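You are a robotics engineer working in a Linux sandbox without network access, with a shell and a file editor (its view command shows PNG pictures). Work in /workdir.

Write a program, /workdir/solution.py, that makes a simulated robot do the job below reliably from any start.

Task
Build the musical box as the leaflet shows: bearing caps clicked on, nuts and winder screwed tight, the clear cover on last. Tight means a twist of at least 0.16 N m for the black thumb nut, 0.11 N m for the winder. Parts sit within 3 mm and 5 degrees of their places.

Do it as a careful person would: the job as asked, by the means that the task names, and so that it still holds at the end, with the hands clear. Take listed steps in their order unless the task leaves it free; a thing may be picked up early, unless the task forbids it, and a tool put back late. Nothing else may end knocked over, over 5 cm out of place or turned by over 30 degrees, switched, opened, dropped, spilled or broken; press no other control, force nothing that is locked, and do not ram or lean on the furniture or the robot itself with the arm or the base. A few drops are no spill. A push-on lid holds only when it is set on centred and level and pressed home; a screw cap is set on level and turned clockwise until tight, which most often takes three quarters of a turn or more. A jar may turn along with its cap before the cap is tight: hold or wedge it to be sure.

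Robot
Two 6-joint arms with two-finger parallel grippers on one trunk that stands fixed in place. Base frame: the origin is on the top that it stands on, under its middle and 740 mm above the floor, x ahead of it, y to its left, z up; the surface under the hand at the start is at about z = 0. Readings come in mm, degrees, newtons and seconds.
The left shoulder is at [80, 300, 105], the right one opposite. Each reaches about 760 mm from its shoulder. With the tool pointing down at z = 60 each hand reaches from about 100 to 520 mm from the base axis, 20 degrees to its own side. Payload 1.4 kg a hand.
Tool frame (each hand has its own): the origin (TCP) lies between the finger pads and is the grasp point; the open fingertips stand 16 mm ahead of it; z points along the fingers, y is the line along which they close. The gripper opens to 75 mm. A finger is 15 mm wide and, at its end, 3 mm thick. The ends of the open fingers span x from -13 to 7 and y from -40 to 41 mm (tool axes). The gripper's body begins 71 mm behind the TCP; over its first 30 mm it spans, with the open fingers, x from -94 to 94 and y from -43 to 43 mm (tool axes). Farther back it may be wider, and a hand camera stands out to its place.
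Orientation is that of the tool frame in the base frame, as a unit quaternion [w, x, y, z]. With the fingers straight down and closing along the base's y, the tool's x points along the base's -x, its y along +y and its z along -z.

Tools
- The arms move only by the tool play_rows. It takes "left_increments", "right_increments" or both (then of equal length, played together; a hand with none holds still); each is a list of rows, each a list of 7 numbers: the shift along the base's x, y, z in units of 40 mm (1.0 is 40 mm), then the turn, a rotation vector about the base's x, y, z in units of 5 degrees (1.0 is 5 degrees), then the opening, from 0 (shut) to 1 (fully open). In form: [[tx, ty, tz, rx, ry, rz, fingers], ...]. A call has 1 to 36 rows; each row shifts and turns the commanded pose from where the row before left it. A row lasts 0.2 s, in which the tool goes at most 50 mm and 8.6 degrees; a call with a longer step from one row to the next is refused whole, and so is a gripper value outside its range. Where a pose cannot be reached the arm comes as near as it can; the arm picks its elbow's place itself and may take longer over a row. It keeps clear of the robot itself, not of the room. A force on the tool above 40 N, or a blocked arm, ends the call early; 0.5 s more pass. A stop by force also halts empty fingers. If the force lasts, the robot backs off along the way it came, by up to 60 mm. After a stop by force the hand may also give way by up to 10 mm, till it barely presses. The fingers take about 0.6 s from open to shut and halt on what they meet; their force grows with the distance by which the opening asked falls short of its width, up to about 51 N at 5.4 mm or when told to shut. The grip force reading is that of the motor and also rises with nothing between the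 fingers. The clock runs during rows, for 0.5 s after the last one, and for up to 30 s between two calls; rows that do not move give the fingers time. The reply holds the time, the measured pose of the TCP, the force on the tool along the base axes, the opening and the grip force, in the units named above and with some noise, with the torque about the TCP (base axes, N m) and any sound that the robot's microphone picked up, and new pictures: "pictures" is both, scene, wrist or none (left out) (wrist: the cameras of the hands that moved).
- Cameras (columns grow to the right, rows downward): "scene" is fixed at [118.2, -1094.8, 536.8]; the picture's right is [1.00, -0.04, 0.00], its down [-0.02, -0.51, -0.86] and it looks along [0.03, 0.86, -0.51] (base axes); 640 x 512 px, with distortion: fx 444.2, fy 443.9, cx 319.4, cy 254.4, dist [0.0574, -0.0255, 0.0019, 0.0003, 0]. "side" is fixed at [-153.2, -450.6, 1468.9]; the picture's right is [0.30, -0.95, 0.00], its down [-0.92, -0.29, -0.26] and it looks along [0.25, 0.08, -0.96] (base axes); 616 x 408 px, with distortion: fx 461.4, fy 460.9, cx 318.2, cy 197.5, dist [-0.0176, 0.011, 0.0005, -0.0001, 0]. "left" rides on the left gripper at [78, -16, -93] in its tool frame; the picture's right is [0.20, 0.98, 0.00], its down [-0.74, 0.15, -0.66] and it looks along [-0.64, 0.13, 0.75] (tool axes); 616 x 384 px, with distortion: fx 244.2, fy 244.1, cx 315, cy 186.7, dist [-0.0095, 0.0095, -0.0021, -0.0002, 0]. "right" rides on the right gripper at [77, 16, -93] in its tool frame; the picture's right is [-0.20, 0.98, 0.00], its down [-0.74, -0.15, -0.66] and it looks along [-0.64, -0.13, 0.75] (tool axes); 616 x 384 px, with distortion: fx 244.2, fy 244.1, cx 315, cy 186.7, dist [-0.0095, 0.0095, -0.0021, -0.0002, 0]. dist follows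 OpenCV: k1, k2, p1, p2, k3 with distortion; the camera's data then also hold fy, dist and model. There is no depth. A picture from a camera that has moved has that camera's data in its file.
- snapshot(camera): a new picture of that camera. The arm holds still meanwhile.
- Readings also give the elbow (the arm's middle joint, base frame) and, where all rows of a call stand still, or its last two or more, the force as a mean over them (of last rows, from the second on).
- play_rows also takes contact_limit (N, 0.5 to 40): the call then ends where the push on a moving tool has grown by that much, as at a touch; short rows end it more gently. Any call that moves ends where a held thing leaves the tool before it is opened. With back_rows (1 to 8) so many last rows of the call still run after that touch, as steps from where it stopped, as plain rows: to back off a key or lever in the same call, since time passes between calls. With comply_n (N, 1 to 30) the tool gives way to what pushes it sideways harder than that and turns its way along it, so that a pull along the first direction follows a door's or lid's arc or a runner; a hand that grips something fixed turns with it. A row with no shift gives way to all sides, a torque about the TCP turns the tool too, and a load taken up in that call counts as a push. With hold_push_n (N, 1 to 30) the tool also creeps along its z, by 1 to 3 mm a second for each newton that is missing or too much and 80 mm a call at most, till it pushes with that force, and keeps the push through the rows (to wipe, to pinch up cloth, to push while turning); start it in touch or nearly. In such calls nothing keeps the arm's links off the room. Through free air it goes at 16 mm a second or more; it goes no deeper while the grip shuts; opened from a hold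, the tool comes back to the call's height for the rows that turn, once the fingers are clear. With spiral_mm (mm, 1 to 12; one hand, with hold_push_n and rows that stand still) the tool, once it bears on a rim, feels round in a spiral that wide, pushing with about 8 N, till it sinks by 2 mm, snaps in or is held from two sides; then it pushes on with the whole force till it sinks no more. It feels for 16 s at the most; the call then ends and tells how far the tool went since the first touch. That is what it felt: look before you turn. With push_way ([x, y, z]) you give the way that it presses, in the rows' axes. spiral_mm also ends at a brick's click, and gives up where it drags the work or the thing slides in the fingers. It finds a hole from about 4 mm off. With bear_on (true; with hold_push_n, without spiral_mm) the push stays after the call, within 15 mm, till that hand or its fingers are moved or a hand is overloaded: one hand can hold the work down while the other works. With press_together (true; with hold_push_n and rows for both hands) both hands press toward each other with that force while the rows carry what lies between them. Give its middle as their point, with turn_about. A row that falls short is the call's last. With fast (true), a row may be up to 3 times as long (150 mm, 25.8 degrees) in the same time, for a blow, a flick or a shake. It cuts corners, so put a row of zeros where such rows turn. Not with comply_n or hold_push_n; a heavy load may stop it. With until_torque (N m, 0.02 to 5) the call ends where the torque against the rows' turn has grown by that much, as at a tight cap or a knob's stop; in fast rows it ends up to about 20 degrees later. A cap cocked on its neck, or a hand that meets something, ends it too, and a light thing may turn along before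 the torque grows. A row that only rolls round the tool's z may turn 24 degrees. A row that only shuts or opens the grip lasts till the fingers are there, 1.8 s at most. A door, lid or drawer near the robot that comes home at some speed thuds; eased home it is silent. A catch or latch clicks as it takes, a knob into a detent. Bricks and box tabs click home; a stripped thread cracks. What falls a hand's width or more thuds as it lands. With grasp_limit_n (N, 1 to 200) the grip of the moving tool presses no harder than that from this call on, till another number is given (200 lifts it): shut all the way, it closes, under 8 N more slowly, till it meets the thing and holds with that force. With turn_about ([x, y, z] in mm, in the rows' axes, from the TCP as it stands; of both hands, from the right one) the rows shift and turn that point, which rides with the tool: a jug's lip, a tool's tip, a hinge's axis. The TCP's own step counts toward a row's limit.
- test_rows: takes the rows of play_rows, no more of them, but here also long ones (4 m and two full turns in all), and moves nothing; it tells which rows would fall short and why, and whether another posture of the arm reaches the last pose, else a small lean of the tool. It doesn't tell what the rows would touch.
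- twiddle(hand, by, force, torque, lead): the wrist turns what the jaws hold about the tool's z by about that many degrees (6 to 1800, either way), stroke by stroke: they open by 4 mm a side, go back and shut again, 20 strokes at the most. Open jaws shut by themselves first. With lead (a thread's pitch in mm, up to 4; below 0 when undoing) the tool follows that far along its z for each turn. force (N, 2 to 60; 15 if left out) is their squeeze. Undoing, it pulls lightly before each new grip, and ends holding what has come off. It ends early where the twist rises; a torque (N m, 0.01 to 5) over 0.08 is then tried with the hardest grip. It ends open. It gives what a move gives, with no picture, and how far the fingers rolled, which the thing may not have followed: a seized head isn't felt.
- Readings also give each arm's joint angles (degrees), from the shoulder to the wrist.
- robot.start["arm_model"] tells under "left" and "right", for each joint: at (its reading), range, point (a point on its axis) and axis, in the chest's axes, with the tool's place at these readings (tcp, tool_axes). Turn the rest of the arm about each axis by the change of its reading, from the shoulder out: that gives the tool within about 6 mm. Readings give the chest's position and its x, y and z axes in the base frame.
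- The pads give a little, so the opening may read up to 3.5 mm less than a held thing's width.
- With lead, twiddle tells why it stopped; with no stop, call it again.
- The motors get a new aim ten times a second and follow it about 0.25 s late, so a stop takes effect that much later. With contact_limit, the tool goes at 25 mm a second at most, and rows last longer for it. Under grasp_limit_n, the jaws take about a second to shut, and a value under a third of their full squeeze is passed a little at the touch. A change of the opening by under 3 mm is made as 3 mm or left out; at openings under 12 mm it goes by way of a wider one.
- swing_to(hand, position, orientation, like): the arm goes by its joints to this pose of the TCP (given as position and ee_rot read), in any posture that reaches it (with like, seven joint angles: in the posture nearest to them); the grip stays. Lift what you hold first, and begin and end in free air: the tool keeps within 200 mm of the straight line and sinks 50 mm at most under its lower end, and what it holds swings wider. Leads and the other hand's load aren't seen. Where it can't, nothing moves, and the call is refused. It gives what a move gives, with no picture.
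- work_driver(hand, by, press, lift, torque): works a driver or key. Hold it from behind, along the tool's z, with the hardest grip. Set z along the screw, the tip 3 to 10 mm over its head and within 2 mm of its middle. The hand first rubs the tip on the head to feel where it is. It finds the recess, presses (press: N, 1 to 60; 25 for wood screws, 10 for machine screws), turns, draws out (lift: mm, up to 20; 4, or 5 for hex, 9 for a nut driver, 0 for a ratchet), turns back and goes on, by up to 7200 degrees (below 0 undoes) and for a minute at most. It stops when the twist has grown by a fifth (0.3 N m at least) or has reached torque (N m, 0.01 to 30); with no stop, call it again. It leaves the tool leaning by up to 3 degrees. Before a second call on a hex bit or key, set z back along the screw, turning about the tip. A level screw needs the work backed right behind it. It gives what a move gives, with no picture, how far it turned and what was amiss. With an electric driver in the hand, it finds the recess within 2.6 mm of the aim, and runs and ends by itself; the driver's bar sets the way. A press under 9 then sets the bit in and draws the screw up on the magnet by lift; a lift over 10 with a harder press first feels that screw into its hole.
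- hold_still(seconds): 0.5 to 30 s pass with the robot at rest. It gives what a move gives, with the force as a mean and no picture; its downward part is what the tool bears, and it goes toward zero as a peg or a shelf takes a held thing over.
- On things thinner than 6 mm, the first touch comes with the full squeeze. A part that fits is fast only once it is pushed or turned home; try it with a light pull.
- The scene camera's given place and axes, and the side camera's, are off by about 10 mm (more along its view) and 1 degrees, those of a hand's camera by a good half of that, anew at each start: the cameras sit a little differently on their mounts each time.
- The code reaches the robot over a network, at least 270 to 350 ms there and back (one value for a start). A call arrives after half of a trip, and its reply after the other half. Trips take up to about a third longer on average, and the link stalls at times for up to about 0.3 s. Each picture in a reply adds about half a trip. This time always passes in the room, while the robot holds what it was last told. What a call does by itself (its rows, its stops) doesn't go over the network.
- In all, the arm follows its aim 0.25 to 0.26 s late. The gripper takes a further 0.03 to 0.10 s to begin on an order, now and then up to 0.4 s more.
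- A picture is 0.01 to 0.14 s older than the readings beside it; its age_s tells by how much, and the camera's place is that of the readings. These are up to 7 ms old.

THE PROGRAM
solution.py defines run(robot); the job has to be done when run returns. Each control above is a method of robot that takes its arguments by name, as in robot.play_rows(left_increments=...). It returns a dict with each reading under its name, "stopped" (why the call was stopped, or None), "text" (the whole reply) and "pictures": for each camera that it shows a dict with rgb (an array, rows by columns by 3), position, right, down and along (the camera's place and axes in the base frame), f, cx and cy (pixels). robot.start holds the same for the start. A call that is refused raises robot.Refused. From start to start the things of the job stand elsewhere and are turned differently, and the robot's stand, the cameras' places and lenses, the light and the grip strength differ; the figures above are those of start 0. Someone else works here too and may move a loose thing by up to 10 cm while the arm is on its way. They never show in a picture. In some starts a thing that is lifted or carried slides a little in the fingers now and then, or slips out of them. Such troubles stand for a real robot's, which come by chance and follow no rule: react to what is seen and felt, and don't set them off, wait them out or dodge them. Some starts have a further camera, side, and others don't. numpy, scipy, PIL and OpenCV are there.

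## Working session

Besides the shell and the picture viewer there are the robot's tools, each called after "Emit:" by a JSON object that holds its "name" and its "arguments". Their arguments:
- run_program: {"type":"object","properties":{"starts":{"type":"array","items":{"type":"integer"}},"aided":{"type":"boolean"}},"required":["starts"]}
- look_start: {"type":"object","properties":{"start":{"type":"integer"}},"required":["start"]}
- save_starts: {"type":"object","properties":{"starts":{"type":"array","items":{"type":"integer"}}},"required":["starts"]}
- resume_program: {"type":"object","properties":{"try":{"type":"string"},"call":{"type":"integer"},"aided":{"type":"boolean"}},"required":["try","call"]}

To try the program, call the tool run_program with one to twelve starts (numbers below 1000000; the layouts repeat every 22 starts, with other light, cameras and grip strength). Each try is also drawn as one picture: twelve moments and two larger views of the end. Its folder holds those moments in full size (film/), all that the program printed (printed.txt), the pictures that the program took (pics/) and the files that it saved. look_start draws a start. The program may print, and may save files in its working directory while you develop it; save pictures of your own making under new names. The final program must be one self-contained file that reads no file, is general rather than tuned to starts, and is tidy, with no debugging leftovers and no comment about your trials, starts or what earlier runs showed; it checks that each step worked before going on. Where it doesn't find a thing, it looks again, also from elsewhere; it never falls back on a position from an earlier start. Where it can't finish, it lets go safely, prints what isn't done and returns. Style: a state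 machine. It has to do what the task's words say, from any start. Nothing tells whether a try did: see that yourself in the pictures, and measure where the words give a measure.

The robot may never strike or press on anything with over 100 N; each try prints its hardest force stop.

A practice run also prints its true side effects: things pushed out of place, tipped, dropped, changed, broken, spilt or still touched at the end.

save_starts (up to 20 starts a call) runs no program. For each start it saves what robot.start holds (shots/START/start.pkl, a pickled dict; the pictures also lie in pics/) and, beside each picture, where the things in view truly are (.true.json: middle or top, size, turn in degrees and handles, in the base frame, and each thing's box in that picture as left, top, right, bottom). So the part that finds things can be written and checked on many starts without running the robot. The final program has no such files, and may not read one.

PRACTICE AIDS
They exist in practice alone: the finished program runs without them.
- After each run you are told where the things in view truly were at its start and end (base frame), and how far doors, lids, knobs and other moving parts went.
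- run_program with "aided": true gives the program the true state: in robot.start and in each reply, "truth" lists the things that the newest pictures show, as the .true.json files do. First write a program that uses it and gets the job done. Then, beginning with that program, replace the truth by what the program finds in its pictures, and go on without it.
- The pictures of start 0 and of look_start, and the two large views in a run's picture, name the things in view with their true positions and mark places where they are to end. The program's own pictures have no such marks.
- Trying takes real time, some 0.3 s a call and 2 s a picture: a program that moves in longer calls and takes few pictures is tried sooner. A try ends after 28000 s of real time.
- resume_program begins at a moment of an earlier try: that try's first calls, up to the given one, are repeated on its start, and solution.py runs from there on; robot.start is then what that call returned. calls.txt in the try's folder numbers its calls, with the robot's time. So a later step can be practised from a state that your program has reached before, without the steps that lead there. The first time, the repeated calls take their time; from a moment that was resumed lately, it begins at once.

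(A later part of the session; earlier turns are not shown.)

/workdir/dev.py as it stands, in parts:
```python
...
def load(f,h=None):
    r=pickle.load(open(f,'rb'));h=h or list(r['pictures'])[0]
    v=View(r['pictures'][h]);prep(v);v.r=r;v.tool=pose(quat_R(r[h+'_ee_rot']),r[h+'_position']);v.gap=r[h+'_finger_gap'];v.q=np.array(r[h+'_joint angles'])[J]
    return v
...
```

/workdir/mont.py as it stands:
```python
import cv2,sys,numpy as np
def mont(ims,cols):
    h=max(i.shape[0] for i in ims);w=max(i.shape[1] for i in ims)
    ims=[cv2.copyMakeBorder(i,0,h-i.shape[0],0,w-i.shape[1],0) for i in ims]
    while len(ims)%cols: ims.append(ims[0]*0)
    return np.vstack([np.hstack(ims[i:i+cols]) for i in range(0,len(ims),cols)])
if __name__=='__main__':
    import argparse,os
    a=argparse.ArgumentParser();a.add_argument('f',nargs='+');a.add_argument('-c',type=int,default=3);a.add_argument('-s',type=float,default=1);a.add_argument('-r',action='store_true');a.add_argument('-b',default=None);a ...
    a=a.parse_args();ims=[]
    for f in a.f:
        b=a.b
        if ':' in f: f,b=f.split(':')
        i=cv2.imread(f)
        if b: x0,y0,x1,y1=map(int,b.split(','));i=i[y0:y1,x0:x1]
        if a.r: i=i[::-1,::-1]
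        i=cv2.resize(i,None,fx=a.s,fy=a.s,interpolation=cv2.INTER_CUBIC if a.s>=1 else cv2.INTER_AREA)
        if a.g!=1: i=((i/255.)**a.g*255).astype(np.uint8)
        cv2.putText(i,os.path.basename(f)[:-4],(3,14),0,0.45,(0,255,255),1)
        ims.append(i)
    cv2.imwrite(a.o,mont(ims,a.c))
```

View /workdir/start0/pics/000_scene.png

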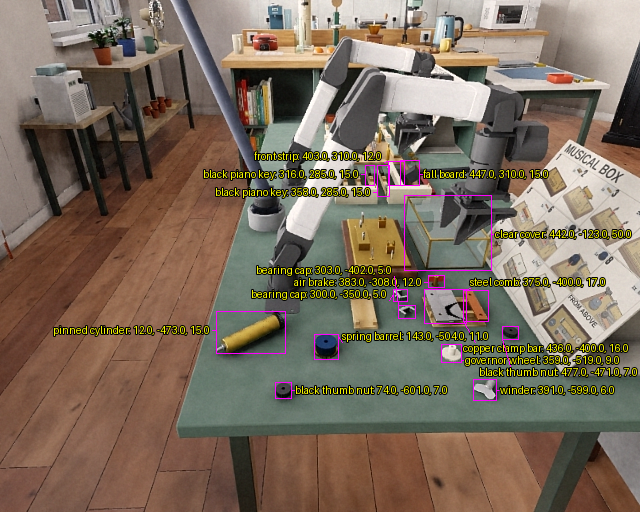

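```bash
cd /workdir && sed -n 1,400p runs/011_start19/log.txt | cut -c1-260 | head -150
```

```text
fingers True
fingers True
#1 t3 l  n5 [-165.3  102.1   38.3    1.2   -3.7   29.9]  -> p [232.9, 400.9, 169.8] F [0.4, -0.1, 0.2] M [0.0, -0.01, -0.03] gap 75.0 0.1  
#2 t6 r  n9 [ 95.8 309.8   3.4   2.4  -7.1  30.4] {'pictures': 'wrist'} -> p [255.6, -229.9, 134.7] F [0.3, 0.5, 0.4] M [0.01, 0.02, 0.0] gap 75.0 0.1  
sight base True sup 0.66 con 0.69 share 0.86 surp 1.1 [-3.53 -4.06 -3.76 -0.9   2.07  0.17]
#3 t8 r  n5 [ -8.4  66.6  -2.2  -1.1  -2.7 -30.1] {'pictures': 'wrist'} -> p [246.4, -163.9, 132.6] F [0.7, 0.4, 0.2] M [-0.03, -0.03, 0.01] gap 75.0 0.1  
sight base True sup 0.67 con 0.69 share 0.85 surp 1.6 [ 0.95 -0.8   0.25  0.24 -0.09 -0.03]
#4 t12 r  n11 [12.  48.7  0.3  5.9 -0.4 74.7] {'pictures': 'wrist'} -> p [257.6, -115.8, 133.3] F [-0.9, 0.4, 0.2] M [-0.02, -0.02, 0.0] gap 75.0 0.0  
sight base True sup 0.71 con 0.64 share 0.44 surp 1.7 [-0.45  1.42  0.14  0.2  -0.02  0.28]
#5 t16 r  n15 [  -1.3  -86.9    0.3  -10.1    9.  -103.4] {'pictures': 'wrist'} -> p [257.1, -201.6, 133.3] F [-0.5, 0.6, -0.7] M [-0.01, 0.01, -0.01] gap 75.0 0.1  
sight base True sup 0.63 con 0.76 share 0.73 surp 1.6 [ 0.08  0.1  -0.14  0.34 -0.12 -0.09]
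MARK comb0 5
== take comb right 1 True
#6 t21 r  n16 [ 115.9 -179.5  -76.3   13.4    0.5  117.5] {'pictures': 'wrist'} -> p [371.7, -380.9, 58.0] F [0.0, 0.9, 0.1] M [0.02, 0.0, -0.01] gap 68.0 0.1  
sight comb True sup 0.69 con 0.26 share 0.89 surp 1.3 [ 0.91 -0.39  0.95 -0.36 -0.86  0.08]
#7 t22 r  n2 [  1.5  -0.6 -18.9  -0.   -0.8   0.6] {'pictures': 'wrist'} -> p [373.3, -382.3, 39.1] F [0.2, -0.6, 0.4] M [0.03, 0.03, 0.02] gap 68.0 0.2  
sight comb True sup 0.68 con 0.06 share 0.89 surp 1.4 [ 0.41 -0.3  -0.16 -0.02  0.12  0.06]
#8 t24 r  n4 [  0.4   0.5 -11.3  -0.1  -0.1  -0.3] {'contact_limit': 5.0} -> p [374.3, -381.2, 27.5] F [0.6, -0.5, 0.8] M [0.0, 0.04, -0.02] gap 68.0 0.1  
take off [ 0.51  0.61 -0.38  0.15  0.23  0.06]
#9 t26 r  n1 [0. 0. 0. 0. 0. 0.]  -> p [374.1, -381.5, 27.2] F [0.1, -0.5, 2.8] M [0.03, 0.09, 0.01] gap 53.6 54.5  
gap 53.6 width 54.3
#10 t28 r  n4 [-0.   0.1 30.  -0.  -0.  -0. ] {'pictures': 'wrist'} -> p [374.3, -381.2, 54.8] F [0.1, -0.5, -1.3] M [0.02, -0.02, 0.03] gap 53.6 55.2  
sight comb True sup 0.65 con 0.34 share 0.83 surp 2.4 [ 0.08  2.31  0.23 -1.02  0.21 -0.27]
truth [([374.0, -382.0, 44.0], -91.0, 0, [41.0, 47.0]), ([394.0, -383.0, 7.0], -91.0, 0, [0.0, 14.0])] believed [ 374.96 -380.03   44.51]
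#11 t32 r  n10 [-118.5  209.7   46.7    0.1   -0.1    1.4] {'pictures': 'wrist'} -> p [255.4, -171.9, 103.2] F [0.7, 0.0, -1.1] M [0.0, -0.02, -0.01] gap 53.6 55.1  
sight comb True sup 0.61 con 0.27 share 0.84 surp 1.4 [ 0.16  0.34 -0.4   0.12 -0.08 -0.08]
sight base True sup 0.65 con 0.64 share 0.29 surp 1.5 [ 0.43  0.43 -0.15  0.36 -0.09  0.01]
#12 t33 r  n2 [  0.5   0.3 -11.7   0.4   0.1  -0.1] {'pictures': 'wrist'} -> p [255.6, -172.0, 91.7] F [-0.4, 0.2, -1.3] M [0.02, 0.01, -0.01] gap 53.6 54.3  
sight comb True sup 0.58 con 0.22 share 0.84 surp 0.7 [ 0.01  0.13 -0.14 -0.03 -0.01 -0.04]
sight base True sup 0.64 con 0.57 share 0.32 surp 1.0 [-0.1  -0.35  0.3   0.01  0.   -0.03]
truth [([253.0, -166.0, 80.0], -90.0, 1, [76.0, 85.0])] believed [ 254.33 -164.99   81.01]
  offset comb [-0.18 -0.2  25.71] [-0.13 -0.2  -0.12]
#13 t36 r  n6 [ 0.2  0.2 -9.   0.1  0.2  0.1] {'contact_limit': 6} -> p [255.6, -171.4, 83.2] F [0.5, -0.2, -1.3] M [0.0, 0.0, 0.0] gap 53.6 55.0  
  offset comb [-0.28  0.38 17.18] [ 0.04  0.3  -0.32]
#14 t37 r  n2 [-0.   0.  -1.7 -0.  -0.   0. ] {'contact_limit': 6} -> p [256.2, -171.5, 81.0] F [-0.1, 0.7, -1.7] M [-0.03, 0.0, 0.04] gap 53.6 55.5  
  offset comb [ 0.31  0.24 14.97] [-0.04  0.38 -0.31]
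#15 t38 r  n1 [0. 0. 0. 0. 0. 0.] {'pictures': 'wrist'} -> p [256.2, -171.5, 81.0] F [0.6, 0.0, -1.1] M [0.03, 0.0, 0.0] gap 53.6 54.7  
truth [([254.0, -166.0, 70.0], -90.0, 2, [65.0, 74.0])]
MARK comb0in 15
#16 t39 r  n2 [0. 0. 0. 0. 0. 0.]  -> p [256.1, -170.7, 80.6] F [-0.2, 0.2, -0.2] M [-0.03, 0.0, 0.01] gap 59.6 0.0  
#17 t41 r  n4 [ 0.  -0.1 30.   0.   0.  -0. ] {'pictures': 'wrist'} -> p [256.5, -170.6, 111.0] F [-0.6, 0.4, 0.0] M [0.0, -0.01, 0.01] gap 59.6 0.0  
sight base True sup 0.65 con 0.71 share 0.46 surp 2.1 [-0.2   0.55 -0.25 -0.13 -0.02  0.14]
truth [([254.0, -165.0, 59.0], -90.0, 14, [47.0, 72.0])]
sight comb True sup 0.70 con 0.00 share 0.80 surp 4.3 [-0.37  2.04  2.9   2.87 12.27  0.23]
  offset comb [-0.38  1.99  2.94] [ 2.84 12.25  0.23]
MARK bar0 17
== take bar right 0 True
#18 t48 r  n26 [ 177.3 -211.2  -52.8   14.1   12.8 -180.2] {'pictures': 'wrist'} -> p [432.4, -381.5, 59.2] F [-0.5, -1.0, 0.4] M [0.02, 0.04, -0.02] gap 31.6 0.0  
sight bar True sup 0.78 con 0.97 share 1.00 surp 0.5 [ 1.69  0.49 -0.28  0.04 -0.    0.07]
#19 t50 r  n2 [  3.1   0.2 -22.5   0.2   0.2  -0. ] {'pictures': 'wrist'} -> p [436.0, -382.0, 36.1] F [-1.3, 1.1, 0.5] M [-0.01, 0.0, 0.0] gap 31.6 0.1  
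sight bar True sup 0.77 con 0.96 share 1.00 surp 2.1 [ 0.31  0.53 -0.07  0.37  0.28 -0.09]
#20 t52 r  n3 [-0.2  0.9 -8.3  0.6  0.3 -0.1] {'contact_limit': 5.0} -> p [436.0, -380.9, 28.9] F [0.5, -0.1, 0.0] M [0.01, 0.06, -0.01] gap 31.6 0.2  
take off [-0.2  -0.16  1.1   0.02  0.   -0.21]
#21 t53 r  n1 [0. 0. 0. 0. 0. 0.]  -> p [435.9, -380.9, 28.6] F [-0.3, 0.9, 1.9] M [-0.04, 0.0, 0.01] gap 16.8 55.3  
gap 16.8 width 17.4
#22 t54 r  n4 [-0.1  0.1 30.  -0.  -0.   0. ] {'pictures': 'wrist'} -> p [435.8, -380.9, 55.3] F [-0.1, 0.2, -1.4] M [-0.01, -0.03, 0.0] gap 16.8 54.5  
sight bar True sup 0.75 con 0.98 share 0.70 surp 0.6 [ 0.04  0.37 -0.29  0.31 -0.12  0.36]
truth [([436.0, -383.0, 42.0], -91.0, 0, [40.0, 45.0]), ([233.0, -527.0, 11.0], 177.0, 0, [0.0, 21.0])] believed [ 436.26 -383.56   42.11]
#23 t62 r  n27 [-194.4  211.5   48.6  -32.7   -6.1  179. ] {'pictures': 'wrist'} -> p [241.4, -170.3, 106.0] F [0.2, -0.1, -0.2] M [0.02, -0.01, -0.03] gap 16.8 55.6  
sight bar True sup 0.76 con 0.99 share 0.68 surp 2.4 [ 0.34  0.18 -0.34  0.03 -0.29  0.1 ]
sight base True sup 0.64 con 0.63 share 0.39 surp 1.4 [ 0.41 -0.94 -0.33 -0.21  0.03 -0.13]
#24 t63 r  n2 [  0.4   0.5 -12.1  -0.3   0.3  -0.2] {'pictures': 'wrist'} -> p [241.1, -169.4, 94.2] F [-0.8, -0.1, -1.0] M [-0.02, 0.0, -0.01] gap 16.8 54.5  
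sight bar True sup 0.72 con 0.99 share 0.68 surp 1.6 [ 0.17  0.18 -0.23  0.03 -0.11  0.04]
sight base True sup 0.65 con 0.64 share 0.36 surp 2.6 [-0.33  0.39  0.44 -0.07 -0.05  0.12]
truth [([238.0, -165.0, 80.0], 90.0, 1, [77.0, 83.0]), ([233.0, -527.0, 11.0], 177.0, 0, [0.0, 21.0])] believed [ 239.44 -166.35   79.9 ]
  offset bar [-0.22  0.06 19.64] [-0.04 -0.29 -0.03]
#25 t66 r  n6 [ 0.3  0.  -8.9  0.   0.3  0. ] {'contact_limit': 6} -> p [242.3, -169.8, 85.3] F [-0.1, 0.1, 0.3] M [0.02, 0.01, -0.02] gap 16.8 54.7  
  offset bar [ 0.86 -0.44 10.71] [ 0.03  0.27 -0.35]
#26 t67 r  n4 [  0.    0.1 -10.7  -0.    0.    0. ] {'contact_limit': 6} -> p [242.2, -169.5, 77.1] F [0.8, -0.8, -1.1] M [-0.04, 0.01, 0.0] gap 16.8 55.0 STOP stopped in row 4 (right hand): the force on the tool changed by as muc 
  offset bar [ 0.75 -0.19  2.52] [ 0.02  0.27 -0.19]
#27 t68 r  n1 [0. 0. 0. 0. 0. 0.] {'pictures': 'wrist'} -> p [242.2, -169.5, 77.1] F [0.3, 0.4, -1.2] M [0.0, -0.02, -0.01] gap 16.8 55.3  
truth [([239.0, -165.0, 63.0], 90.0, 1, [60.0, 65.0]), ([233.0, -527.0, 11.0], 177.0, 0, [0.0, 21.0])]
MARK bar0in 27
#28 t70 r  n2 [0. 0. 0. 0. 0. 0.]  -> p [242.2, -169.5, 77.1] F [-0.2, 0.1, 1.4] M [0.01, 0.03, -0.02] gap 22.8 0.1  
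#29 t71 r  n4 [-0.  -0.2 30.   0.   0.  -0. ] {'pictures': 'wrist'} -> p [242.7, -169.1, 106.5] F [0.1, 0.1, 0.2] M [0.02, 0.05, -0.02] gap 22.8 0.1  
sight base True sup 0.65 con 0.64 share 0.42 surp 1.1 [-0.21 -0.01 -0.1  -0.05  0.07  0.13]
truth [([239.0, -165.0, 61.0], 90.0, 0, [59.0, 63.0]), ([233.0, -527.0, 11.0], 177.0, 0, [0.0, 21.0])]
sight bar True sup 0.78 con 0.95 share 0.53 surp 0.9 [ 0.91 -0.42  0.24  1.56 -0.72 -0.06]
  offset bar [ 0.89 -0.39  0.2 ] [ 1.56 -0.72 -0.06]
MARK nut0 29
== take nut right 0 True
#30 t76 r  n14 [ -71.9 -412.2  -58.5    5.6    0.   -64.7] {'pictures': 'wrist'} -> p [170.0, -581.6, 48.8] F [0.2, 0.2, -0.1] M [0.02, -0.01, 0.01] gap 37.8 0.0  
sight nut True sup 0.71 con 0.95 share 0.68 surp 0.9 [-0.73  1.38  2.83  0.24  0.19 -0.16]
#31 t78 r  n2 [  0.9  -0.7 -15.   -0.1  -0.    0.2] {'pictures': 'wrist'} -> p [170.9, -582.1, 34.0] F [0.3, -0.2, 0.4] M [0.02, 0.0, -0.01] gap 37.8 0.1  
sight nut True sup 0.72 con 0.89 share 0.68 surp 1.0 [ 0.05  0.09  0.64  0.22  0.07 -0.15]
#32 t80 r  n8 [ -0.1  -0.5 -24.5  -0.4   0.1  -0.1] {'contact_limit': 5.0, 'pictures': 'wrist'} -> p [171.1, -583.4, 17.0] F [-0.7, 0.4, 0.8] M [-0.02, -0.01, -0.01] gap 37.8 0.0 STOP stopped in row 7 (right hand): the force on the tool changed by as muc 
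table touch at [ 181.06 -607.16    0.45]
sight nut True sup 0.69 con 0.94 share 0.68 surp 2.6 [ 0.26  0.82 -0.13 -0.05 -0.    0.01]
#33 t82 r  n2 [-1.2  0.8  2.8  0.2 -0.5 -0.2] {'contact_limit': 5.0} -> p [170.5, -582.5, 19.0] F [0.8, -0.4, 0.2] M [-0.02, 0.01, 0.01] gap 37.8 0.0  
take off [ 0.52  0.14 -0.7  -0.3   0.59  0.08]
#34 t83 r  n1 [0. 0. 0. 0. 0. 0.]  -> p [170.4, -582.3, 19.3] F [0.5, -0.4, -0.5] M [-0.03, -0.02, -0.01] gap 22.1 55.1  
gap 22.1 width 23
#35 t85 r  n4 [ 0.1  0.5 30.1 -0.  -0.   0. ] {'pictures': 'wrist'} -> p [170.5, -581.5, 50.1] F [-0.7, 0.4, 0.4] M [0.01, 0.01, 0.0] gap 22.1 55.2  
sight nut True sup 0.83 con 0.83 share 0.44 surp 1.0 [-0.39 -0.08 -0.4   0.32  0.98  0.02]
truth [([167.0, -589.0, 38.0], 115.0, 0, [31.0, 44.0]), ([165.0, -234.0, 7.0], 7.0, 0, [0.0, 13.0])] believed [ 166.28 -588.9    37.22]
#36 t90 r  n20 [ 69.8 443.6  53.7  -7.   -2.1 135.5] {'pictures': 'wrist'} -> p [239.9, -138.4, 104.9] F [1.0, 1.0, 0.6] M [0.02, 0.0, 0.0] gap 22.1 54.9  
sight nut True sup 0.84 con 0.48 share 0.43 surp 0.4 [ 0.18 -0.03 -0.15  0.08 -0.08  0.04]
sight base True sup 0.70 con 0.70 share 0.38 surp 2.3 [ 0.91 -1.4   0.29 -0.41  0.02 -0.1 ]
#37 t92 r  n2 [  1.1   0.  -11.1  -0.2  -0.1  -0.3] {'pictures': 'wrist'} -> p [240.5, -138.7, 93.1] F [0.1, -0.1, -0.2] M [0.01, -0.01, 0.02] gap 22.1 54.8  
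sight nut True sup 0.81 con 0.45 share 0.43 surp 0.4 [ 0.14 -0.02 -0.13  0.1  -0.12  0.02]
sight base True sup 0.71 con 0.71 share 0.36 surp 1.0 [ 0.19 -0.05  0.08  0.05 -0.   -0.07]
#38 t94 r  n2 [ 0.6  0.3 -1.3 -0.1 -0.3 -0.3]  -> p [241.6, -138.1, 91.6] F [-0.3, -0.6, 0.7] M [0.02, 0.03, 0.0] gap 22.1 54.7  
#39 t95 r  n2 [-0.5 -0.3  0.2  0.2  0.   0.2]  -> p [241.6, -138.1, 91.6] F [0.4, 0.2, 0.6] M [0.02, -0.02, 0.02] gap 22.1 55.0  
#40 t96 r  n2 [-0.5 -0.3  0.2  0.2  0.   0.2]  -> p [240.8, -139.0, 91.4] F [0.5, 0.5, 0.7] M [0.02, 0.02, 0.0] gap 22.1 55.3  
truth [([238.0, -134.0, 81.0], -110.0, 1, [75.0, 88.0]), ([165.0, -234.0, 7.0], 7.0, 0, [0.0, 13.0])] believed [ 238.93 -134.58   82.03]
  offset nut [-0.28 -0.55 13.36] [ 0.12 -0.11  0.28]
scale [0.01]
#41 t98 r  n8 [  0.3   0.7 -13.3  -0.1   0.1  -0.3] {'contact_limit': 5, 'pictures': 'wrist'} -> p [241.5, -138.8, 84.2] F [-0.5, -0.3, 0.9] M [0.04, -0.02, -0.01] gap 22.1 54.4 STOP stopped in row 7 (right hand): the force on the tool changed by as muc 
  offset nut [ 0.45 -0.47  6.15] [ 0.01 -0.08 -0.08]
truth [([238.0, -133.0, 74.0], -110.0, 0, [68.0, 81.0]), ([165.0, -234.0, 7.0], 7.0, 0, [0.0, 13.0])]
MARK nutin 41
#42 t118 r twiddle n0  {'hand': 'right', 'by': 360, 'force': 25, 'lead': 1.0} -> p [241.4, -138.6, 83.3] F [-0.3, -1.0, 0.1] M [0.03, -0.02, 0.04] gap 35.4 0.0  fingers rolled: 360.0 | strokes: 3
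  offset nut [-1.53 -0.9   4.02] [  -4.19    2.7  -179.51]
#43 t119 r  n1 [0. 0. 0. 0. 0. 0.] {'pictures': 'wrist'} -> p [241.4, -138.6, 83.3] F [0.4, 0.9, 0.1] M [0.05, 0.0, 0.0] gap 35.4 0.2  
truth [([238.0, -133.0, 73.0], -109.0, 0, [67.0, 80.0]), ([165.0, -234.0, 7.0], 7.0, 0, [0.0, 13.0])]
tool [  -1.51    1.39   21.33    2.79   -0.32 -179.6 ]
#44 t170 r twiddle n0  {'hand': 'right', 'by': 720, 'force': 25, 'lead': 1.0, 'torque': 0.2} -> p [240.9, -138.3, 81.3] F [-1.0, 0.4, -1.0] M [-0.02, -0.03, 0.04] gap 35.2 0.0  fingers rolled: 720.0 | strokes: 5
  offset nut [-2.12 -0.55  2.01] [  -4.37    3.35 -177.39]
#45 t171 r  n1 [0. 0. 0. 0. 0. 0.] {'pictures': 'wrist'} -> p [240.9, -138.3, 81.3] F [0.4, 0.7, -0.4] M [0.0, 0.03, -0.01] gap 35.2 0.0  
truth [([238.0, -133.0, 72.0], -102.0, 0, [65.0, 78.0]), ([165.0, -234.0, 7.0], 7.0, 0, [0.0, 13.0])]
tool [  -0.92    1.29   19.31    3.19   -0.92 -177.49]
```

```bash
cd /workdir && cut -c1-230 runs/014_start19/log.txt | sed -n '1,14p;60,125p'
```

```text
range -75.94537638847942 160.05462361152058
#42 t106 r  n33 [  -0.5    1.1   -0.5   -6.1   -4.2 -235.9] {'until_torque': 0.08, 'pictures': 'wrist'} -> p [240.0, -137.5, 83.8] F [0.3, 0.4, 2.2] M [-0.03, -0.01, 0.03] gap 22.0 55.5  
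yaw -75.63718691238753 z 68.06026199804931 [-1.02  0.89 68.03] [([238.0, -133.0, 74.0], 14.0, 0, [67.0, 80.0])]
#43 t108 r  n1 [0. 0. 0. 0. 0. 0.]  -> p [240.1, -137.6, 83.7] F [0.5, -0.1, 0.8] M [0.01, -0.02, -0.03] gap 34.0 0.0  
#44 t111 r  n12 [  0.5  -0.4   0.1   6.1   4.4 235.7] {'fast': True} -> p [240.1, -137.6, 83.4] F [0.5, 2.3, 0.2] M [0.02, 0.02, 0.0] gap 34.0 0.0  
back [-0.45  0.38 67.67]
#45 t112 r  n1 [0. 0. 0. 0. 0. 0.]  -> p [239.9, -137.9, 83.3] F [-0.6, -0.5, 0.1] M [0.03, -0.02, -0.01] gap 21.7 55.3  
#46 t122 r  n33 [   1.1   -0.5    0.    -6.1   -4.4 -235.4] {'until_torque': 0.08} -> p [240.2, -138.3, 82.9] F [1.8, -0.8, 1.3] M [-0.05, 0.15, 0.02] gap 21.4 54.9  
yaw -75.23512799660179 z 67.5047167511968 [-0.86  0.02 67.08] [([238.0, -133.0, 73.0], 135.0, 0, [67.0, 80.0])]
#47 t123 r  n1 [0. 0. 0. 0. 0. 0.]  -> p [240.1, -139.1, 82.8] F [-0.9, -1.3, -0.1] M [-0.02, -0.05, 0.02] gap 34.3 0.0  
#48 t126 r  n12 [  0.4   1.2   0.5   6.3   4.3 235.6] {'fast': True} -> p [242.1, -135.9, 83.6] F [0.3, 0.4, -0.3] M [-0.03, -0.02, 0.0] gap 34.3 0.1  
back [ 1.66  2.06 67.91]
#49 t128 r  n1 [0. 0. 0. 0. 0. 0.]  -> p [241.1, -138.3, 83.7] F [-0.3, -0.5, 0.9] M [-0.01, -0.08, -0.01] gap 20.6 55.0  
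#50 t138 r  n33 [  -0.1   -0.1   -1.    -5.6   -4.1 -235.9] {'until_torque': 0.08} -> p [240.0, -137.9, 82.5] F [0.5, -0.9, 3.2] M [-0.01, 0.09, 0.04] gap 20.4 55.0  
#81 t255 r  n1 [0. 0. 0. 0. 0. 0.]  -> p [241.4, -137.3, 79.7] F [-0.9, -0.3, 0.4] M [-0.01, 0.0, 0.0] gap 22.1 55.4  
#82 t256 r  n1 [0. 0. 0. 0. 0. 0.] {'pictures': 'wrist'} -> p [241.4, -137.3, 79.7] F [1.1, 1.0, 0.0] M [0.02, -0.01, 0.01] gap 22.1 54.4  
[([238.0, -133.0, 69.0], -93.0, 0, [63.0, 76.0])]
#83 t258 r  n4 [ 0.   0.   0.  -0.1  0.  -2. ]  -> p [241.6, -137.5, 79.8] F [0.8, -0.5, -1.0] M [0.02, -0.01, 0.03] gap 22.1 55.2  
step 0 129.0957193568376 0.03 [([238.0, -133.0, 69.0], -94.0, 0, [63.0, 76.0])]
#84 t259 r  n4 [ 0.   0.   0.  -0.1  0.  -2. ]  -> p [241.7, -137.7, 79.8] F [2.0, 0.6, -0.4] M [-0.29, 0.24, 0.08] gap 22.1 54.7  
step 1 127.70951930519637 0.08 [([238.0, -133.0, 69.0], -95.0, 0, [63.0, 76.0])]
#85 t261 r  n4 [ 0.   0.   0.  -0.1  0.  -2. ] {'pictures': 'wrist'} -> p [242.0, -138.3, 80.0] F [-0.8, 0.3, 1.3] M [-0.05, -0.06, 0.05] gap 22.1 55.0  
step 2 125.09961076413177 0.05 [([238.0, -133.0, 69.0], -97.0, 0, [63.0, 76.0])]
#86 t263 r  n4 [ 0.   0.   0.  -0.1  0.  -2. ]  -> p [241.8, -138.0, 80.0] F [0.7, 0.6, -0.7] M [-0.16, 0.2, 0.05] gap 22.1 54.3  
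step 3 123.7179636156847 0.05 [([238.0, -133.0, 69.0], -99.0, 0, [63.0, 76.0])]
#87 t264 r  n4 [ 0.   0.   0.  -0.1  0.  -2. ]  -> p [241.8, -138.0, 80.0] F [2.1, 0.4, -0.2] M [-0.24, 0.32, 0.03] gap 22.1 54.9  
step 4 122.12178373714163 0.03 [([238.0, -133.0, 69.0], -100.0, 0, [63.0, 76.0])]
#88 t266 r  n4 [ 0.   0.   0.  -0.1  0.  -2. ] {'pictures': 'wrist'} -> p [241.6, -137.7, 80.1] F [0.6, 0.3, 0.3] M [-0.14, 0.27, 0.09] gap 22.0 55.4  
step 5 119.6073347052648 0.09 [([238.0, -133.0, 69.0], -103.0, 0, [63.0, 76.0])]
#89 t268 r  n4 [ 0.   0.   0.  -0.1  0.  -2. ]  -> p [242.0, -138.2, 80.2] F [0.4, 1.5, 0.0] M [-0.2, 0.24, 0.05] gap 22.0 54.9  
step 6 118.01536555087796 0.05 [([238.0, -133.0, 69.0], -104.0, 0, [63.0, 76.0])]
#90 t269 r  n4 [ 0.   0.   0.  -0.1  0.  -2. ]  -> p [241.6, -137.7, 80.2] F [1.5, -0.7, -0.7] M [-0.08, 0.16, 0.05] gap 22.0 55.0  
step 7 115.8592170973491 0.05 [([238.0, -133.0, 69.0], -106.0, 0, [63.0, 76.0])]
#91 t271 r  n4 [ 0.   0.   0.  -0.1  0.  -2. ] {'pictures': 'wrist'} -> p [241.9, -138.2, 80.2] F [1.8, 1.2, -0.2] M [-0.12, 0.38, 0.08] gap 22.0 54.6  
step 8 114.26610804634045 0.08 [([238.0, -133.0, 69.0], -108.0, 0, [63.0, 76.0])]
#92 t273 r  n4 [ 0.   0.   0.  -0.1  0.  -2. ]  -> p [242.0, -138.1, 80.2] F [-0.2, 1.3, 0.8] M [-0.06, -0.06, 0.11] gap 22.0 54.8  
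step 9 111.79212258468154 0.11 [([238.0, -133.0, 69.0], -110.0, 0, [63.0, 76.0])]
#93 t274 r  n4 [ 0.   0.   0.  -0.1  0.  -2. ]  -> p [242.0, -138.2, 80.3] F [0.9, 1.1, -0.6] M [-0.16, 0.36, 0.1] gap 22.0 55.0  
step 10 110.2338915676381 0.1 [([238.0, -133.0, 69.0], -111.0, 0, [63.0, 76.0])]
#94 t276 r  n4 [ 0.   0.   0.  -0.1  0.  -2. ] {'pictures': 'wrist'} -> p [241.9, -137.9, 80.4] F [1.0, -0.7, -0.2] M [-0.03, 0.05, 0.07] gap 22.0 54.9  
step 11 107.84614968833705 0.07 [([238.0, -133.0, 69.0], -113.0, 0, [63.0, 76.0])]
#95 t278 r  n4 [ 0.   0.   0.  -0.1 -0.  -2. ]  -> p [242.0, -137.9, 80.3] F [1.3, -0.5, 1.2] M [-0.14, 0.21, 0.14] gap 22.0 54.5  
step 12 106.28542957323924 0.14 [([238.0, -133.0, 69.0], -115.0, 0, [63.0, 76.0])]
#96 t280 r  n4 [ 0.   0.   0.  -0.1 -0.  -2. ]  -> p [241.9, -137.8, 80.4] F [1.1, -0.7, 0.5] M [-0.08, 0.21, 0.12] gap 22.0 54.7  
step 13 103.92689255232017 0.12 [([238.0, -133.0, 69.0], -117.0, 0, [63.0, 76.0])]
#97 t281 r  n4 [ 0.   0.   0.  -0.1  0.  -2. ] {'pictures': 'wrist'} -> p [242.0, -137.9, 80.2] F [0.1, -1.0, 2.7] M [-0.05, 0.11, 0.15] gap 22.0 55.5  
step 14 102.04423299342422 0.15 [([238.0, -133.0, 69.0], -118.0, 0, [63.0, 76.0])]
#98 t283 r  n4 [ 0.   0.   0.  -0.1  0.  -2. ]  -> p [242.0, -137.9, 80.4] F [-0.2, -0.6, -0.3] M [-0.09, 0.16, 0.19] gap 22.0 55.0  
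step 15 100.25155705549155 0.19 [([238.0, -133.0, 69.0], -120.0, 0, [63.0, 76.0])]
#99 t284 r  n4 [ 0.   0.   0.  -0.1  0.  -2. ]  -> p [242.0, -138.0, 80.4] F [0.4, -1.1, 0.2] M [-0.04, 0.09, 0.13] gap 22.0 55.3  
step 16 98.14528510501214 0.13 [([238.0, -133.0, 69.0], -121.0, 0, [63.0, 76.0])]
#100 t286 r  n4 [ 0.   0.   0.  -0.1  0.  -2. ] {'pictures': 'wrist'} -> p [242.1, -138.0, 80.3] F [-0.7, 0.4, 2.9] M [0.04, 0.04, 0.34] gap 22.0 55.1  
step 17 96.35360662028144 0.34 [([238.0, -133.0, 69.0], -123.0, 0, [63.0, 76.0])]
#101 t288 r  n4 [ 0.   0.   0.  -0.1 -0.  -2. ]  -> p [242.3, -137.9, 80.2] F [2.1, 1.5, 5.2] M [-0.08, 0.13, 0.28] gap 21.8 55.1  
step 18 94.16333925934765 0.28 [([238.0, -133.0, 69.0], -123.0, 0, [63.0, 76.0])]
#102 t290 r  n4 [ 0.   0.   0.  -0.1  0.  -2. ]  -> p [242.1, -137.9, 80.0] F [1.3, 0.2, 2.5] M [0.04, 0.1, 0.12] gap 21.8 54.8  
step 19 92.1333487560956 0.12 [([238.0, -133.0, 69.0], -124.0, 0, [63.0, 76.0])]
#103 t291 r  n4 [ 0.   0.   0.  -0.1  0.  -2. ] {'pictures': 'wrist'} -> p [242.1, -137.9, 80.2] F [-0.6, 0.2, 0.2] M [-0.08, -0.04, 0.07] gap 21.6 55.5  
step 20 89.54953527024259 0.07 [([238.0, -133.0, 69.0], -124.0, 0, [63.0, 76.0])]
#104 t293 r  n4 [ 0.   0.   0.  -0.1  0.  -2. ]  -> p [241.9, -137.6, 80.1] F [-0.4, -1.0, 1.8] M [0.12, -0.16, 0.05] gap 21.4 54.8  
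step 21 87.11408832638338 0.05 [([238.0, -133.0, 69.0], -124.0, 0, [63.0, 76.0])]
#105 t295 r  n4 [ 0.   0.   0.  -0.1  0.  -2. ]  -> p [242.0, -137.7, 80.2] F [-0.5, -0.9, -0.3] M [-0.08, -0.03, -0.01] gap 21.1 54.9  
step 22 84.92757736043586 -0.01 [([238.0, -133.0, 69.0], -124.0, 0, [63.0, 76.0])]
#106 t296 r  n4 [ 0.   0.   0.  -0.1  0.  -2. ] {'pictures': 'wrist'} -> p [241.7, -137.0, 80.3] F [2.3, 1.6, 3.8] M [-0.12, 0.18, -0.12] gap 20.8 54.7  
step 23 82.48734766662521 -0.12 [([238.0, -133.0, 69.0], -124.0, 0, [63.0, 76.0])]
#107 t298 r  n4 [ 0.   0.   0.  -0.1  0.  -2. ]  -> p [242.0, -137.3, 80.2] F [1.9, 1.9, 4.7] M [-0.1, 0.05, -0.04] gap 20.6 54.9  
step 24 80.9531059205512 -0.04 [([238.0, -133.0, 69.0], -124.0, 0, [63.0, 76.0])]
#108 t300 r  n4 [ 0.   0.   0.  -0.1  0.  -2. ]  -> p [242.0, -137.3, 80.4] F [0.3, -0.2, 0.4] M [0.04, -0.04, 0.13] gap 20.6 54.9  
step 25 79.8053436543389 0.13 [([238.0, -133.0, 69.0], -124.0, 0, [63.0, 76.0])]
#109 t302 r  n4 [ 0.   0.   0.  -0.1  0.  -2. ] {'pictures': 'wrist'} -> p [242.1, -137.1, 80.2] F [-1.5, -0.1, 1.2] M [0.02, -0.27, 0.18] gap 20.5 54.9  
step 26 78.26700254560622 0.18 [([238.0, -133.0, 69.0], -124.0, 0, [63.0, 76.0])]
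#110 t303 r  n4 [ 0.   0.   0.  -0.1  0.  -2. ]  -> p [242.2, -137.2, 80.4] F [0.3, 1.3, 1.9] M [-0.08, -0.14, 0.21] gap 20.5 54.9  
step 27 76.38668374645965 0.21 [([238.0, -133.0, 69.0], -126.0, 0, [63.0, 76.0])]
#111 t305 r  n4 [ 0.   0.   0.  -0.1  0.  -2. ]  -> p [242.2, -137.1, 80.3] F [-1.6, 1.4, 2.0] M [-0.23, -0.19, 0.29] gap 20.5 55.0  
step 28 74.42063537146454 0.29 [([238.0, -133.0, 69.0], -127.0, 0, [63.0, 76.0])]
#112 t306 r  n4 [ 0.   0.   0.  -0.1  0.  -2. ] {'pictures': 'wrist'} -> p [242.3, -137.3, 80.2] F [-0.9, 1.6, 3.0] M [-0.17, -0.24, 0.33] gap 20.5 55.2  
step 29 72.47300392629136 0.33 [([238.0, -133.0, 69.0], -129.0, 0, [63.0, 76.0])]
```

```bash
cd /workdir && mkdir -p old/src_1230 && cp src/*.py old/src_1230/ && cat exp2.py | head -60; cat dv.py | head -40; python3 - <<'E'
import pickle
r=pickle.load(open('/workdir/runs/014_start19/rec/0046.pkl','rb'))
print(r[2]['text']);print(r[2].keys())
E
```

```text
sys.path.insert(0,'/workdir')
NAMES={'pinned cylinder':'cylinder','steel comb':'comb','copper clamp bar':'bar','spring barrel':'barrel','governor wheel':'wheel','air brake':'brake','clear cover':'cover','bearing cap':'cap','black thumb nut':'nut','winder':'winder'}
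BY={0:-160,5:-160,7:-160,8:-160,19:-160,2:40,11:40,20:40,10:90,21:90,14:-60}
def things(s):
    th=[]
    for ss in (s%22, s%22+22):
        for f in glob.glob(f'/workdir/shots/{ss}/pics/*.true.json'): th+=json.load(open(f))['things']
    return th
def true_pose(t):
    k=NAMES[t['name']];x,y,z=t['centre'];yaw=t['yaw'];f=t['foot_top_z'][0]
    if k=='cap': return flat(x,y,0,yaw+90)@CAP_LYING
    if k=='winder': return flat(x,y,0,yaw)@WINDER_LYING
    if k=="cylinder": return flat(x,y,z,yaw+180)@turn(1,-1.7 if z<16 else 0)
    if k in('comb','bar','cover'): return flat(x,y,f,yaw+90)
    return flat(x,y,0,yaw)
SEATS={'cylinder':[(flat(22.2,-3.07,57.9,90),0)],'cap':[(shift(*p,51.9),3) for p in POSTS],'comb':[(shift(-21.5,-5.07,52.3),16)],'bar':[(shift(-36.25,-5.07,58.3),1.5)],'nut':[(shift(*p,62.3),0) for p in STUDS],
 'barrel':[(shift(*ARBOR,33.9),0)],'winder':[(shift(*ARBOR,55),6)],'brake':[(flat(*BRAKE_PIN,35.9,90),0)],'wheel':[(shift(*WHEEL_PIN,33.9),0)],'cover':[(shift(z=21.6),0)]}
ENTRY={'cylinder':10,'cap':12.1,'comb':20.7,'bar':14.7,'nut':10.7,'barrel':31.2,'winder':10.1,'brake':27.5,'wheel':21.3,'cover':65}
def setup(H,s,th):
    B=H.belief;s=s%22
    B.base=B.add('base',BASE);B.put(B.base,flat(225 if s in(13,21) else 275,BY.get(s,140),0,0),variance(3,3,.3,.1,.1,1))
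    H.room.fixtures.append((Shape([('',prism([(245,0),(440,0),(400,268)],-410,10))],step=10),B.base.T.copy()))
    for t in th:
        if t['name'] in NAMES:
            k=NAMES[t['name']];T=true_pose(t)
            if any(b.name==k and np.linalg.norm(b.T[:3,3]-T[:3,3])<14 for b in B.bodies): continue
            B.put(B.add(k,KINDS[k].shape),T,variance(3,3,.4,.4,.6,3))
def spots_for(H,b):
    obs=H.room.obstacles(b);g=np.array([(x,y,5) for x in range(100,460,20) for y in range(-480,200,20)],float)
    d=np.min([sh.distance(apply(inv(T),g)) for sh,T in obs],0)-b.shape.radius;spots=[]
    for _ in range(14):
        i=np.argmax(np.minimum(d,60)-0.03*np.linalg.norm(g[:,:2]-(200,-80),axis=1))
        if d[i]<15: break
        spots.append(g[i,:2]);d[np.linalg.norm(g-g[i],axis=1)<70]=-1
    return spots
def look_base(H,arm):
    B=H.belief;n=0
    for dx,dy,yaw,pitch in((-20,-70,30,8),(-30,0,0,12),(-20,50,75,15),(-20,-40,-30,5)):
        T=B.base.T@pose(facing(yaw*arm.side,pitch),(dx,dy*arm.side,135))
        if leeway(B.reading_for(arm,T))>4:
            H.travel(arm,T,look=True);H.sight(arm.picture(),B.base)
def fetch(H,b,i=0):
    B=H.belief;seat,drop=SEATS[b.name][i];kind=KINDS[b.name]
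    for _ in range(4):
        leg=Route(H.room,b,kind,[B.base.T@seat@t for t in ([turn(2,a) for a in range(0,180,5)] if b.name=='winder' else ROUND[:1])],drop,spots_for(H,b)).legs[0];arm=leg.arm
        log('== take',b.name,arm.name,kind.grips.index(leg.grip),leg.last);H.take(b,leg);log('truth',truth(b.name),'believed',apply(B.where(b),b.shape.centre))
        leg=Route(H.room,b,kind,[B.base.T@seat@t for t in ([turn(2,a) for a in range(0,180,5)] if b.name=='winder' else ROUND[:1])],drop,spots_for(H,b),arm,Grip(inv(b.T),leg.grip.width,0,leg.grip.fitting)).legs[0]
        if leg.last: return arm,inv(B.base.T)@leg.rest
        H.set_down(b,leg);log('truth',truth(b.name),'believed',apply(B.where(b),b.shape.centre))
def hover(H,arm,b,seat):
    B=H.belief;e=ENTRY[b.name];at=lambda h:raised(B.base.T@seat@inv(b.T),h)
    H.travel(arm,at(e+15),look=True);p=arm.picture();H.sight(p,b);H.sight(p,B.base)
    arm.glide(at(e+5),look=True);p=arm.picture();H.sight(p,b);H.sight(p,B.base)
    H.align(arm,lambda:at(e+3),.5);log('truth',truth(b.name),'believed',apply(B.where(b),b.shape.centre));off(H,b,seat)
    return at
def off(H,b,seat):
    B=H.belief;T=B.where(b);S=B.base.T@seat;log('  offset',b.name,T[:3,3]-S[:3,3],spin_of(T[:3,:3]@S[:3,:3].T));return T[2,3]-S[2,3]
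def check(H,arm,b,seat,h=30):
    B=H.belief;arm.glide(raised(arm.tool,h),15,look=True);p=arm.picture();H.sight(p,B.base);log('truth',truth(b.name))
    B.put(b,B.base.T@seat,variance(1,1,5,3,3,3));H.sight(p,b);off(H,b,seat);b.seat=seat
import pickle,time,sys,glob,json,os
for f in sorted(glob.glob('/workdir/src/[a-z]_*.py')):
    if f[13] in os.environ.get('MODS','abcdefghijklmnopqrstuvwxy'): exec(compile(open(f).read(),f,'exec'))
from mont import mont
np.set_printoptions(precision=2,suppress=True,linewidth=200)
def rd(f): return pickle.load(open(f,'rb'))
def reading(r,h):
    w,x,y,z=r[h+'_ee_rot'];return pose(Rotation.from_quat([x,y,z,w]).as_matrix(),r[h+'_position'])
def campose(p):
    u,_,vt=np.linalg.svd(np.array([p['right'],p['down'],p['along']]).T);return pose(u@vt,p['position'])
class FakeArm:
    def __init__(s,B,name,start):
        s.name=name;s.side=1 if name=='right' else -1;s.slot=B.allot(B.ARM_SPREAD);s.load=0;s.B=B;s.foot=shift(60,-300*s.side,0);s.set(start);s.believed_at=s.joints
        s.mount=inv(reading(start,name))@campose(start['pictures'][name])
    def set(s,r):
        s.joints=joints_for(reading(r,s.name),s.side);s.gap=r[s.name+'_finger_gap']
    def pic(s,r):
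        s.set(r);s.B.travel(s,s.joints);p=Picture(r['pictures'][s.name],s);p.r=r;return p
def draw(pic,items,scale=2,crop=None,gamma=0.8):
    im=cv2.resize(pic.rgb[:,:,::-1],None,fx=scale,fy=scale,interpolation=cv2.INTER_CUBIC);im=((im/255.)**gamma*255).astype(np.uint8)
    for k,(shape,T,others) in enumerate(items):
        for u,v in (Outline(pic,shape,T,others).uv+.5)*scale-.5:
            cv2.circle(im,(int(u+.5),int(v+.5)),1 if scale>4.5 else 0,[(255,0,255),(0,0,255),(255,255,0)][k%3],-1)
    if crop is not None:
        x,y,r=crop;im=cv2.getRectSubPix(im,(int(2*r*scale),int(2*r*scale)),(float(x*scale),float(y*scale)))
    return im
BASEXY={0:(275,-160),1:(275,140),2:(275,40),10:(275,90),14:(275,-60),21:(225,90),3:(275,140),4:(275,140),5:(275,-160),9:(275,140),13:(225,140),20:(275,40)}
bpar=dict(ph=21,pc=2,pw=2,px=60.1,py=114.4,pz=32,cw=1.5,ch=1.5,bx0=-47,bx1=-21.3,by0=-54.7,by1=44.6,bz=50.2,sx=-35.1,sy0=-37,sy1=26.9,sr=2.5,sz=71.4,ax=-24.3,ay=85.8,az=66.5,ar=3,
 kx=-21.1,ky=-91.8,kz=60.5,kr=1.5,fr=5,fz=34,wx=21.9,wy=-92,wz=53.2,wr=1.5,qx=22.6,qy0=-67.4,qy1=61.3,qw=8.8,qt=4,qz=49,qz2=62,qi=3.4,qi2=6.9,qz3=58,lx=75,ly=130,tc=1.5,sc=1.2,ac=1.2)
def mkbase(p):
    g=type('g',(),p)
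    so=[('walnut',np.vstack([slab(g.lx,g.ly,0,g.ph-g.pc),slab(g.lx-g.pw,g.ly-g.pw,0,g.ph)[1::2]])),
        ('brass',np.vstack([slab(g.px,g.py,g.ph,g.pz-g.ch),slab(g.px-g.cw,g.py-g.cw,0,g.pz)[1::2]])),
        ('',box(g.bx0,g.bx1,g.by0,g.by1,g.pz,g.bz))]
    pin=lambda x,y,r,z0,z1,c: ('',lathe([(r,z0),(r,z1-c*1.5),(r-c,z1)],x,y))
    so+=[pin(g.sx,g.sy0,g.sr,g.bz,g.sz,g.sc),pin(g.sx,g.sy1,g.sr,g.bz,g.sz,g.sc),pin(g.ax,g.ay,g.ar,g.pz,g.az,g.ac),pin(g.kx,g.ky,g.kr,g.fz,g.kz,.8),('',rod(g.fr,g.pz,g.fz,g.kx,g.ky)),pin(g.wx,g.wy,g.wr,g.pz,g.wz,.8)]
    for y in(g.qy0,g.qy1):
        so.append(('',box(g.qx-g.qw,g.qx+g.qw,y-g.qt,y+g.qt,g.pz,g.qz)))
        for s in(1,-1): so.append(('',prism([(g.qx+s*g.qi,g.qz),(g.qx+s*g.qw,g.qz),(g.qx+s*g.qw,g.qz2),(g.qx+s*g.qi2,g.qz2),(g.qx+s*g.qi,g.qz3)],y-g.qt,y+g.qt)))
    return so
t: 121.8
left_position: [232.4, 400.7, 169.9]
left_ee_rot: [0.034, -0.26, 0.965, 0.01]
left_ft_force: [-0.5, -1.2, -0.6]
left_torque: [-0.04, 0.0, -0.01]
left_finger_gap: 75.0
left_grasp_force: 0.0
left_joint angles: [-30.2, -9.0, 0.0, 102.0, 82.9, 90.1, 0.0]
left_elbow: [41.8, 288.8, 366.1]
right_position: [240.2, -138.3, 82.9]
right_ee_rot: [0.002, 0.61, 0.792, -0.029]
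right_ft_force: [1.8, -0.8, 1.3]
right_torque: [-0.05, 0.15, 0.02]
right_finger_gap: 21.4
right_grasp_force: 54.9
right_joint angles: [32.9, -6.6, 0.0, 120.1, 69.5, 91.3, 108.1]
right_elbow: [51.0, -305.8, 367.0]
right joints allow a turn about the tool's z of: [0.0, -240.0]
chest position: [0.1, 0.0, 105.0]
chest axes: [[1.0, 0.0, 0.0], [0.0, 1.0, 0.0], [0.0, 0.0, 1.0]]
dict_keys(['stopped', 'text', 't', 'left_position', 'left_ee_rot', 'left_ft_force', 'left_torque', 'left_finger_gap', 'left_grasp_force', 'left_joint angles', 'left_elbow', 'right_position', 'right_ee_rot', 'right_ft_force', 'right_torque', 'right_finger_gap', 'right_grasp_force', 'right_joint angles', 'right_elbow', "right joints allow a turn about the tool's z of", 'chest position', 'chest axes', 'truth', 'pictures'])
```

```bash
cd /workdir && ls -la src old && grep -l survey *.py old/*.py 2>/dev/null; grep -n "polar\|survey" exp*.py | head -20; grep -h -i -r "sound\|click\|thud" runs/*/calls.txt runs/*/log.txt | head; grep -r -h -i "spiral" runs/*/log.txt | head -5 | cut -c1-500
```

```text
old:
total 68
drwxr-xr-x  5 agent agent 4096 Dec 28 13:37 .
drwxr-xr-x 10 agent agent 4096 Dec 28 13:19 ..
drwxr-xr-x  2 agent agent 4096 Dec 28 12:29 src_1228
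drwxr-xr-x  2 agent agent 4096 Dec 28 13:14 src_1229
drwxr-xr-x  2 agent agent 4096 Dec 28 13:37 src_1230
-rw-r--r--  1 agent agent  637 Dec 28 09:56 t1.py
-rw-r--r--  1 agent agent  869 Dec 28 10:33 t10.py
-rw-r--r--  1 agent agent 1413 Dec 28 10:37 t11.py
-rw-r--r--  1 agent agent  757 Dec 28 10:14 t2.py
-rw-r--r--  1 agent agent  583 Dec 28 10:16 t3.py
-rw-r--r--  1 agent agent 1144 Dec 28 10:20 t4.py
-rw-r--r--  1 agent agent  676 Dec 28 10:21 t5.py
-rw-r--r--  1 agent agent 2068 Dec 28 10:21 t6.py
-rw-r--r--  1 agent agent 1135 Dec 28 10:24 t7.py
-rw-r--r--  1 agent agent 2264 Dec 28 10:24 t8.py
-rw-r--r--  1 agent agent  680 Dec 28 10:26 t9.py
-rw-r--r--  1 agent agent  730 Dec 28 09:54 tab.py

src:
total 132
drwxr-xr-x  2 agent agent  4096 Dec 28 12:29 .
drwxr-xr-x 10 agent agent  4096 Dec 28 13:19 ..
-rw-r--r--  1 agent agent  4613 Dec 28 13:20 a_geom.py
-rw-r--r--  1 agent agent  4608 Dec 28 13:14 b_shape.py
-rw-r--r--  1 agent agent 11740 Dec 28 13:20 c_models.py
-rw-r--r--  1 agent agent   857 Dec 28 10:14 cam.py
-rw-r--r--  1 agent agent 13607 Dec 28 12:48 d_vision.py
-rw-r--r--  1 agent agent  9733 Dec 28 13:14 e_belief.py
-rw-r--r--  1 agent agent  2049 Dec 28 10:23 edge.py
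-rw-r--r--  1 agent agent  1773 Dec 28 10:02 exp0.py
-rw-r--r--  1 agent agent  5353 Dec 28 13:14 f_arm.py
-rw-r--r--  1 agent agent 19519 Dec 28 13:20 g_plan.py
-rw-r--r--  1 agent agent 12577 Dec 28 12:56 h_find.py
-rw-r--r--  1 agent agent  3896 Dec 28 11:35 i_skills.py
-rw-r--r--  1 agent agent  2317 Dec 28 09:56 kin.py
-rw-r--r--  1 agent agent  3666 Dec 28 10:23 shape.py
exp1.py
hz.py
sv.py
t2.py
t20.py
exp1.py:18:    def polar(s,az,r,z,pitch=4):
exp1.py:30:    L.go(L.polar(-30,200,170))
exp1.py:32:        R.go(R.polar(az,r,z),'survey')
exp1.py:36:            o.go(o.polar(-30,200,170));k=0
exp1.py:49:            h.go(np.r_[h.q[0],h.polar(0,200,170)[1:]])
exp4.py:3:    H.park(L);R.follow([polar(20,260,150)]);R.grip(40)
#32 t92 r  n2 [0. 0. 0. 0. 0. 0.] {'hold_push_n': 6, 'spiral_mm': 3, 'push_way': [0, 0, -1]} -> p [295.3, -251.9, 56.9] F [1.3, 1.0, 7.5] M [-0.08, 0.01, 0.01] gap 10.8 50.2  the right tool went since the first touch: [-0.2, -0.1, 0.2]
#30 t94 r  n2 [0. 0. 0. 0. 0. 0.] {'hold_push_n': 5, 'spiral_mm': 2.5, 'push_way': [0, 0, -1], 'pictures': 'wrist'} -> p [232.1, -125.1, 85.6] F [-0.2, -0.3, 4.6] M [-0.13, 0.17, 0.03] gap 22.0 50.7  the right tool went since the first touch: [0.0, -0.2, -1.1]
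```

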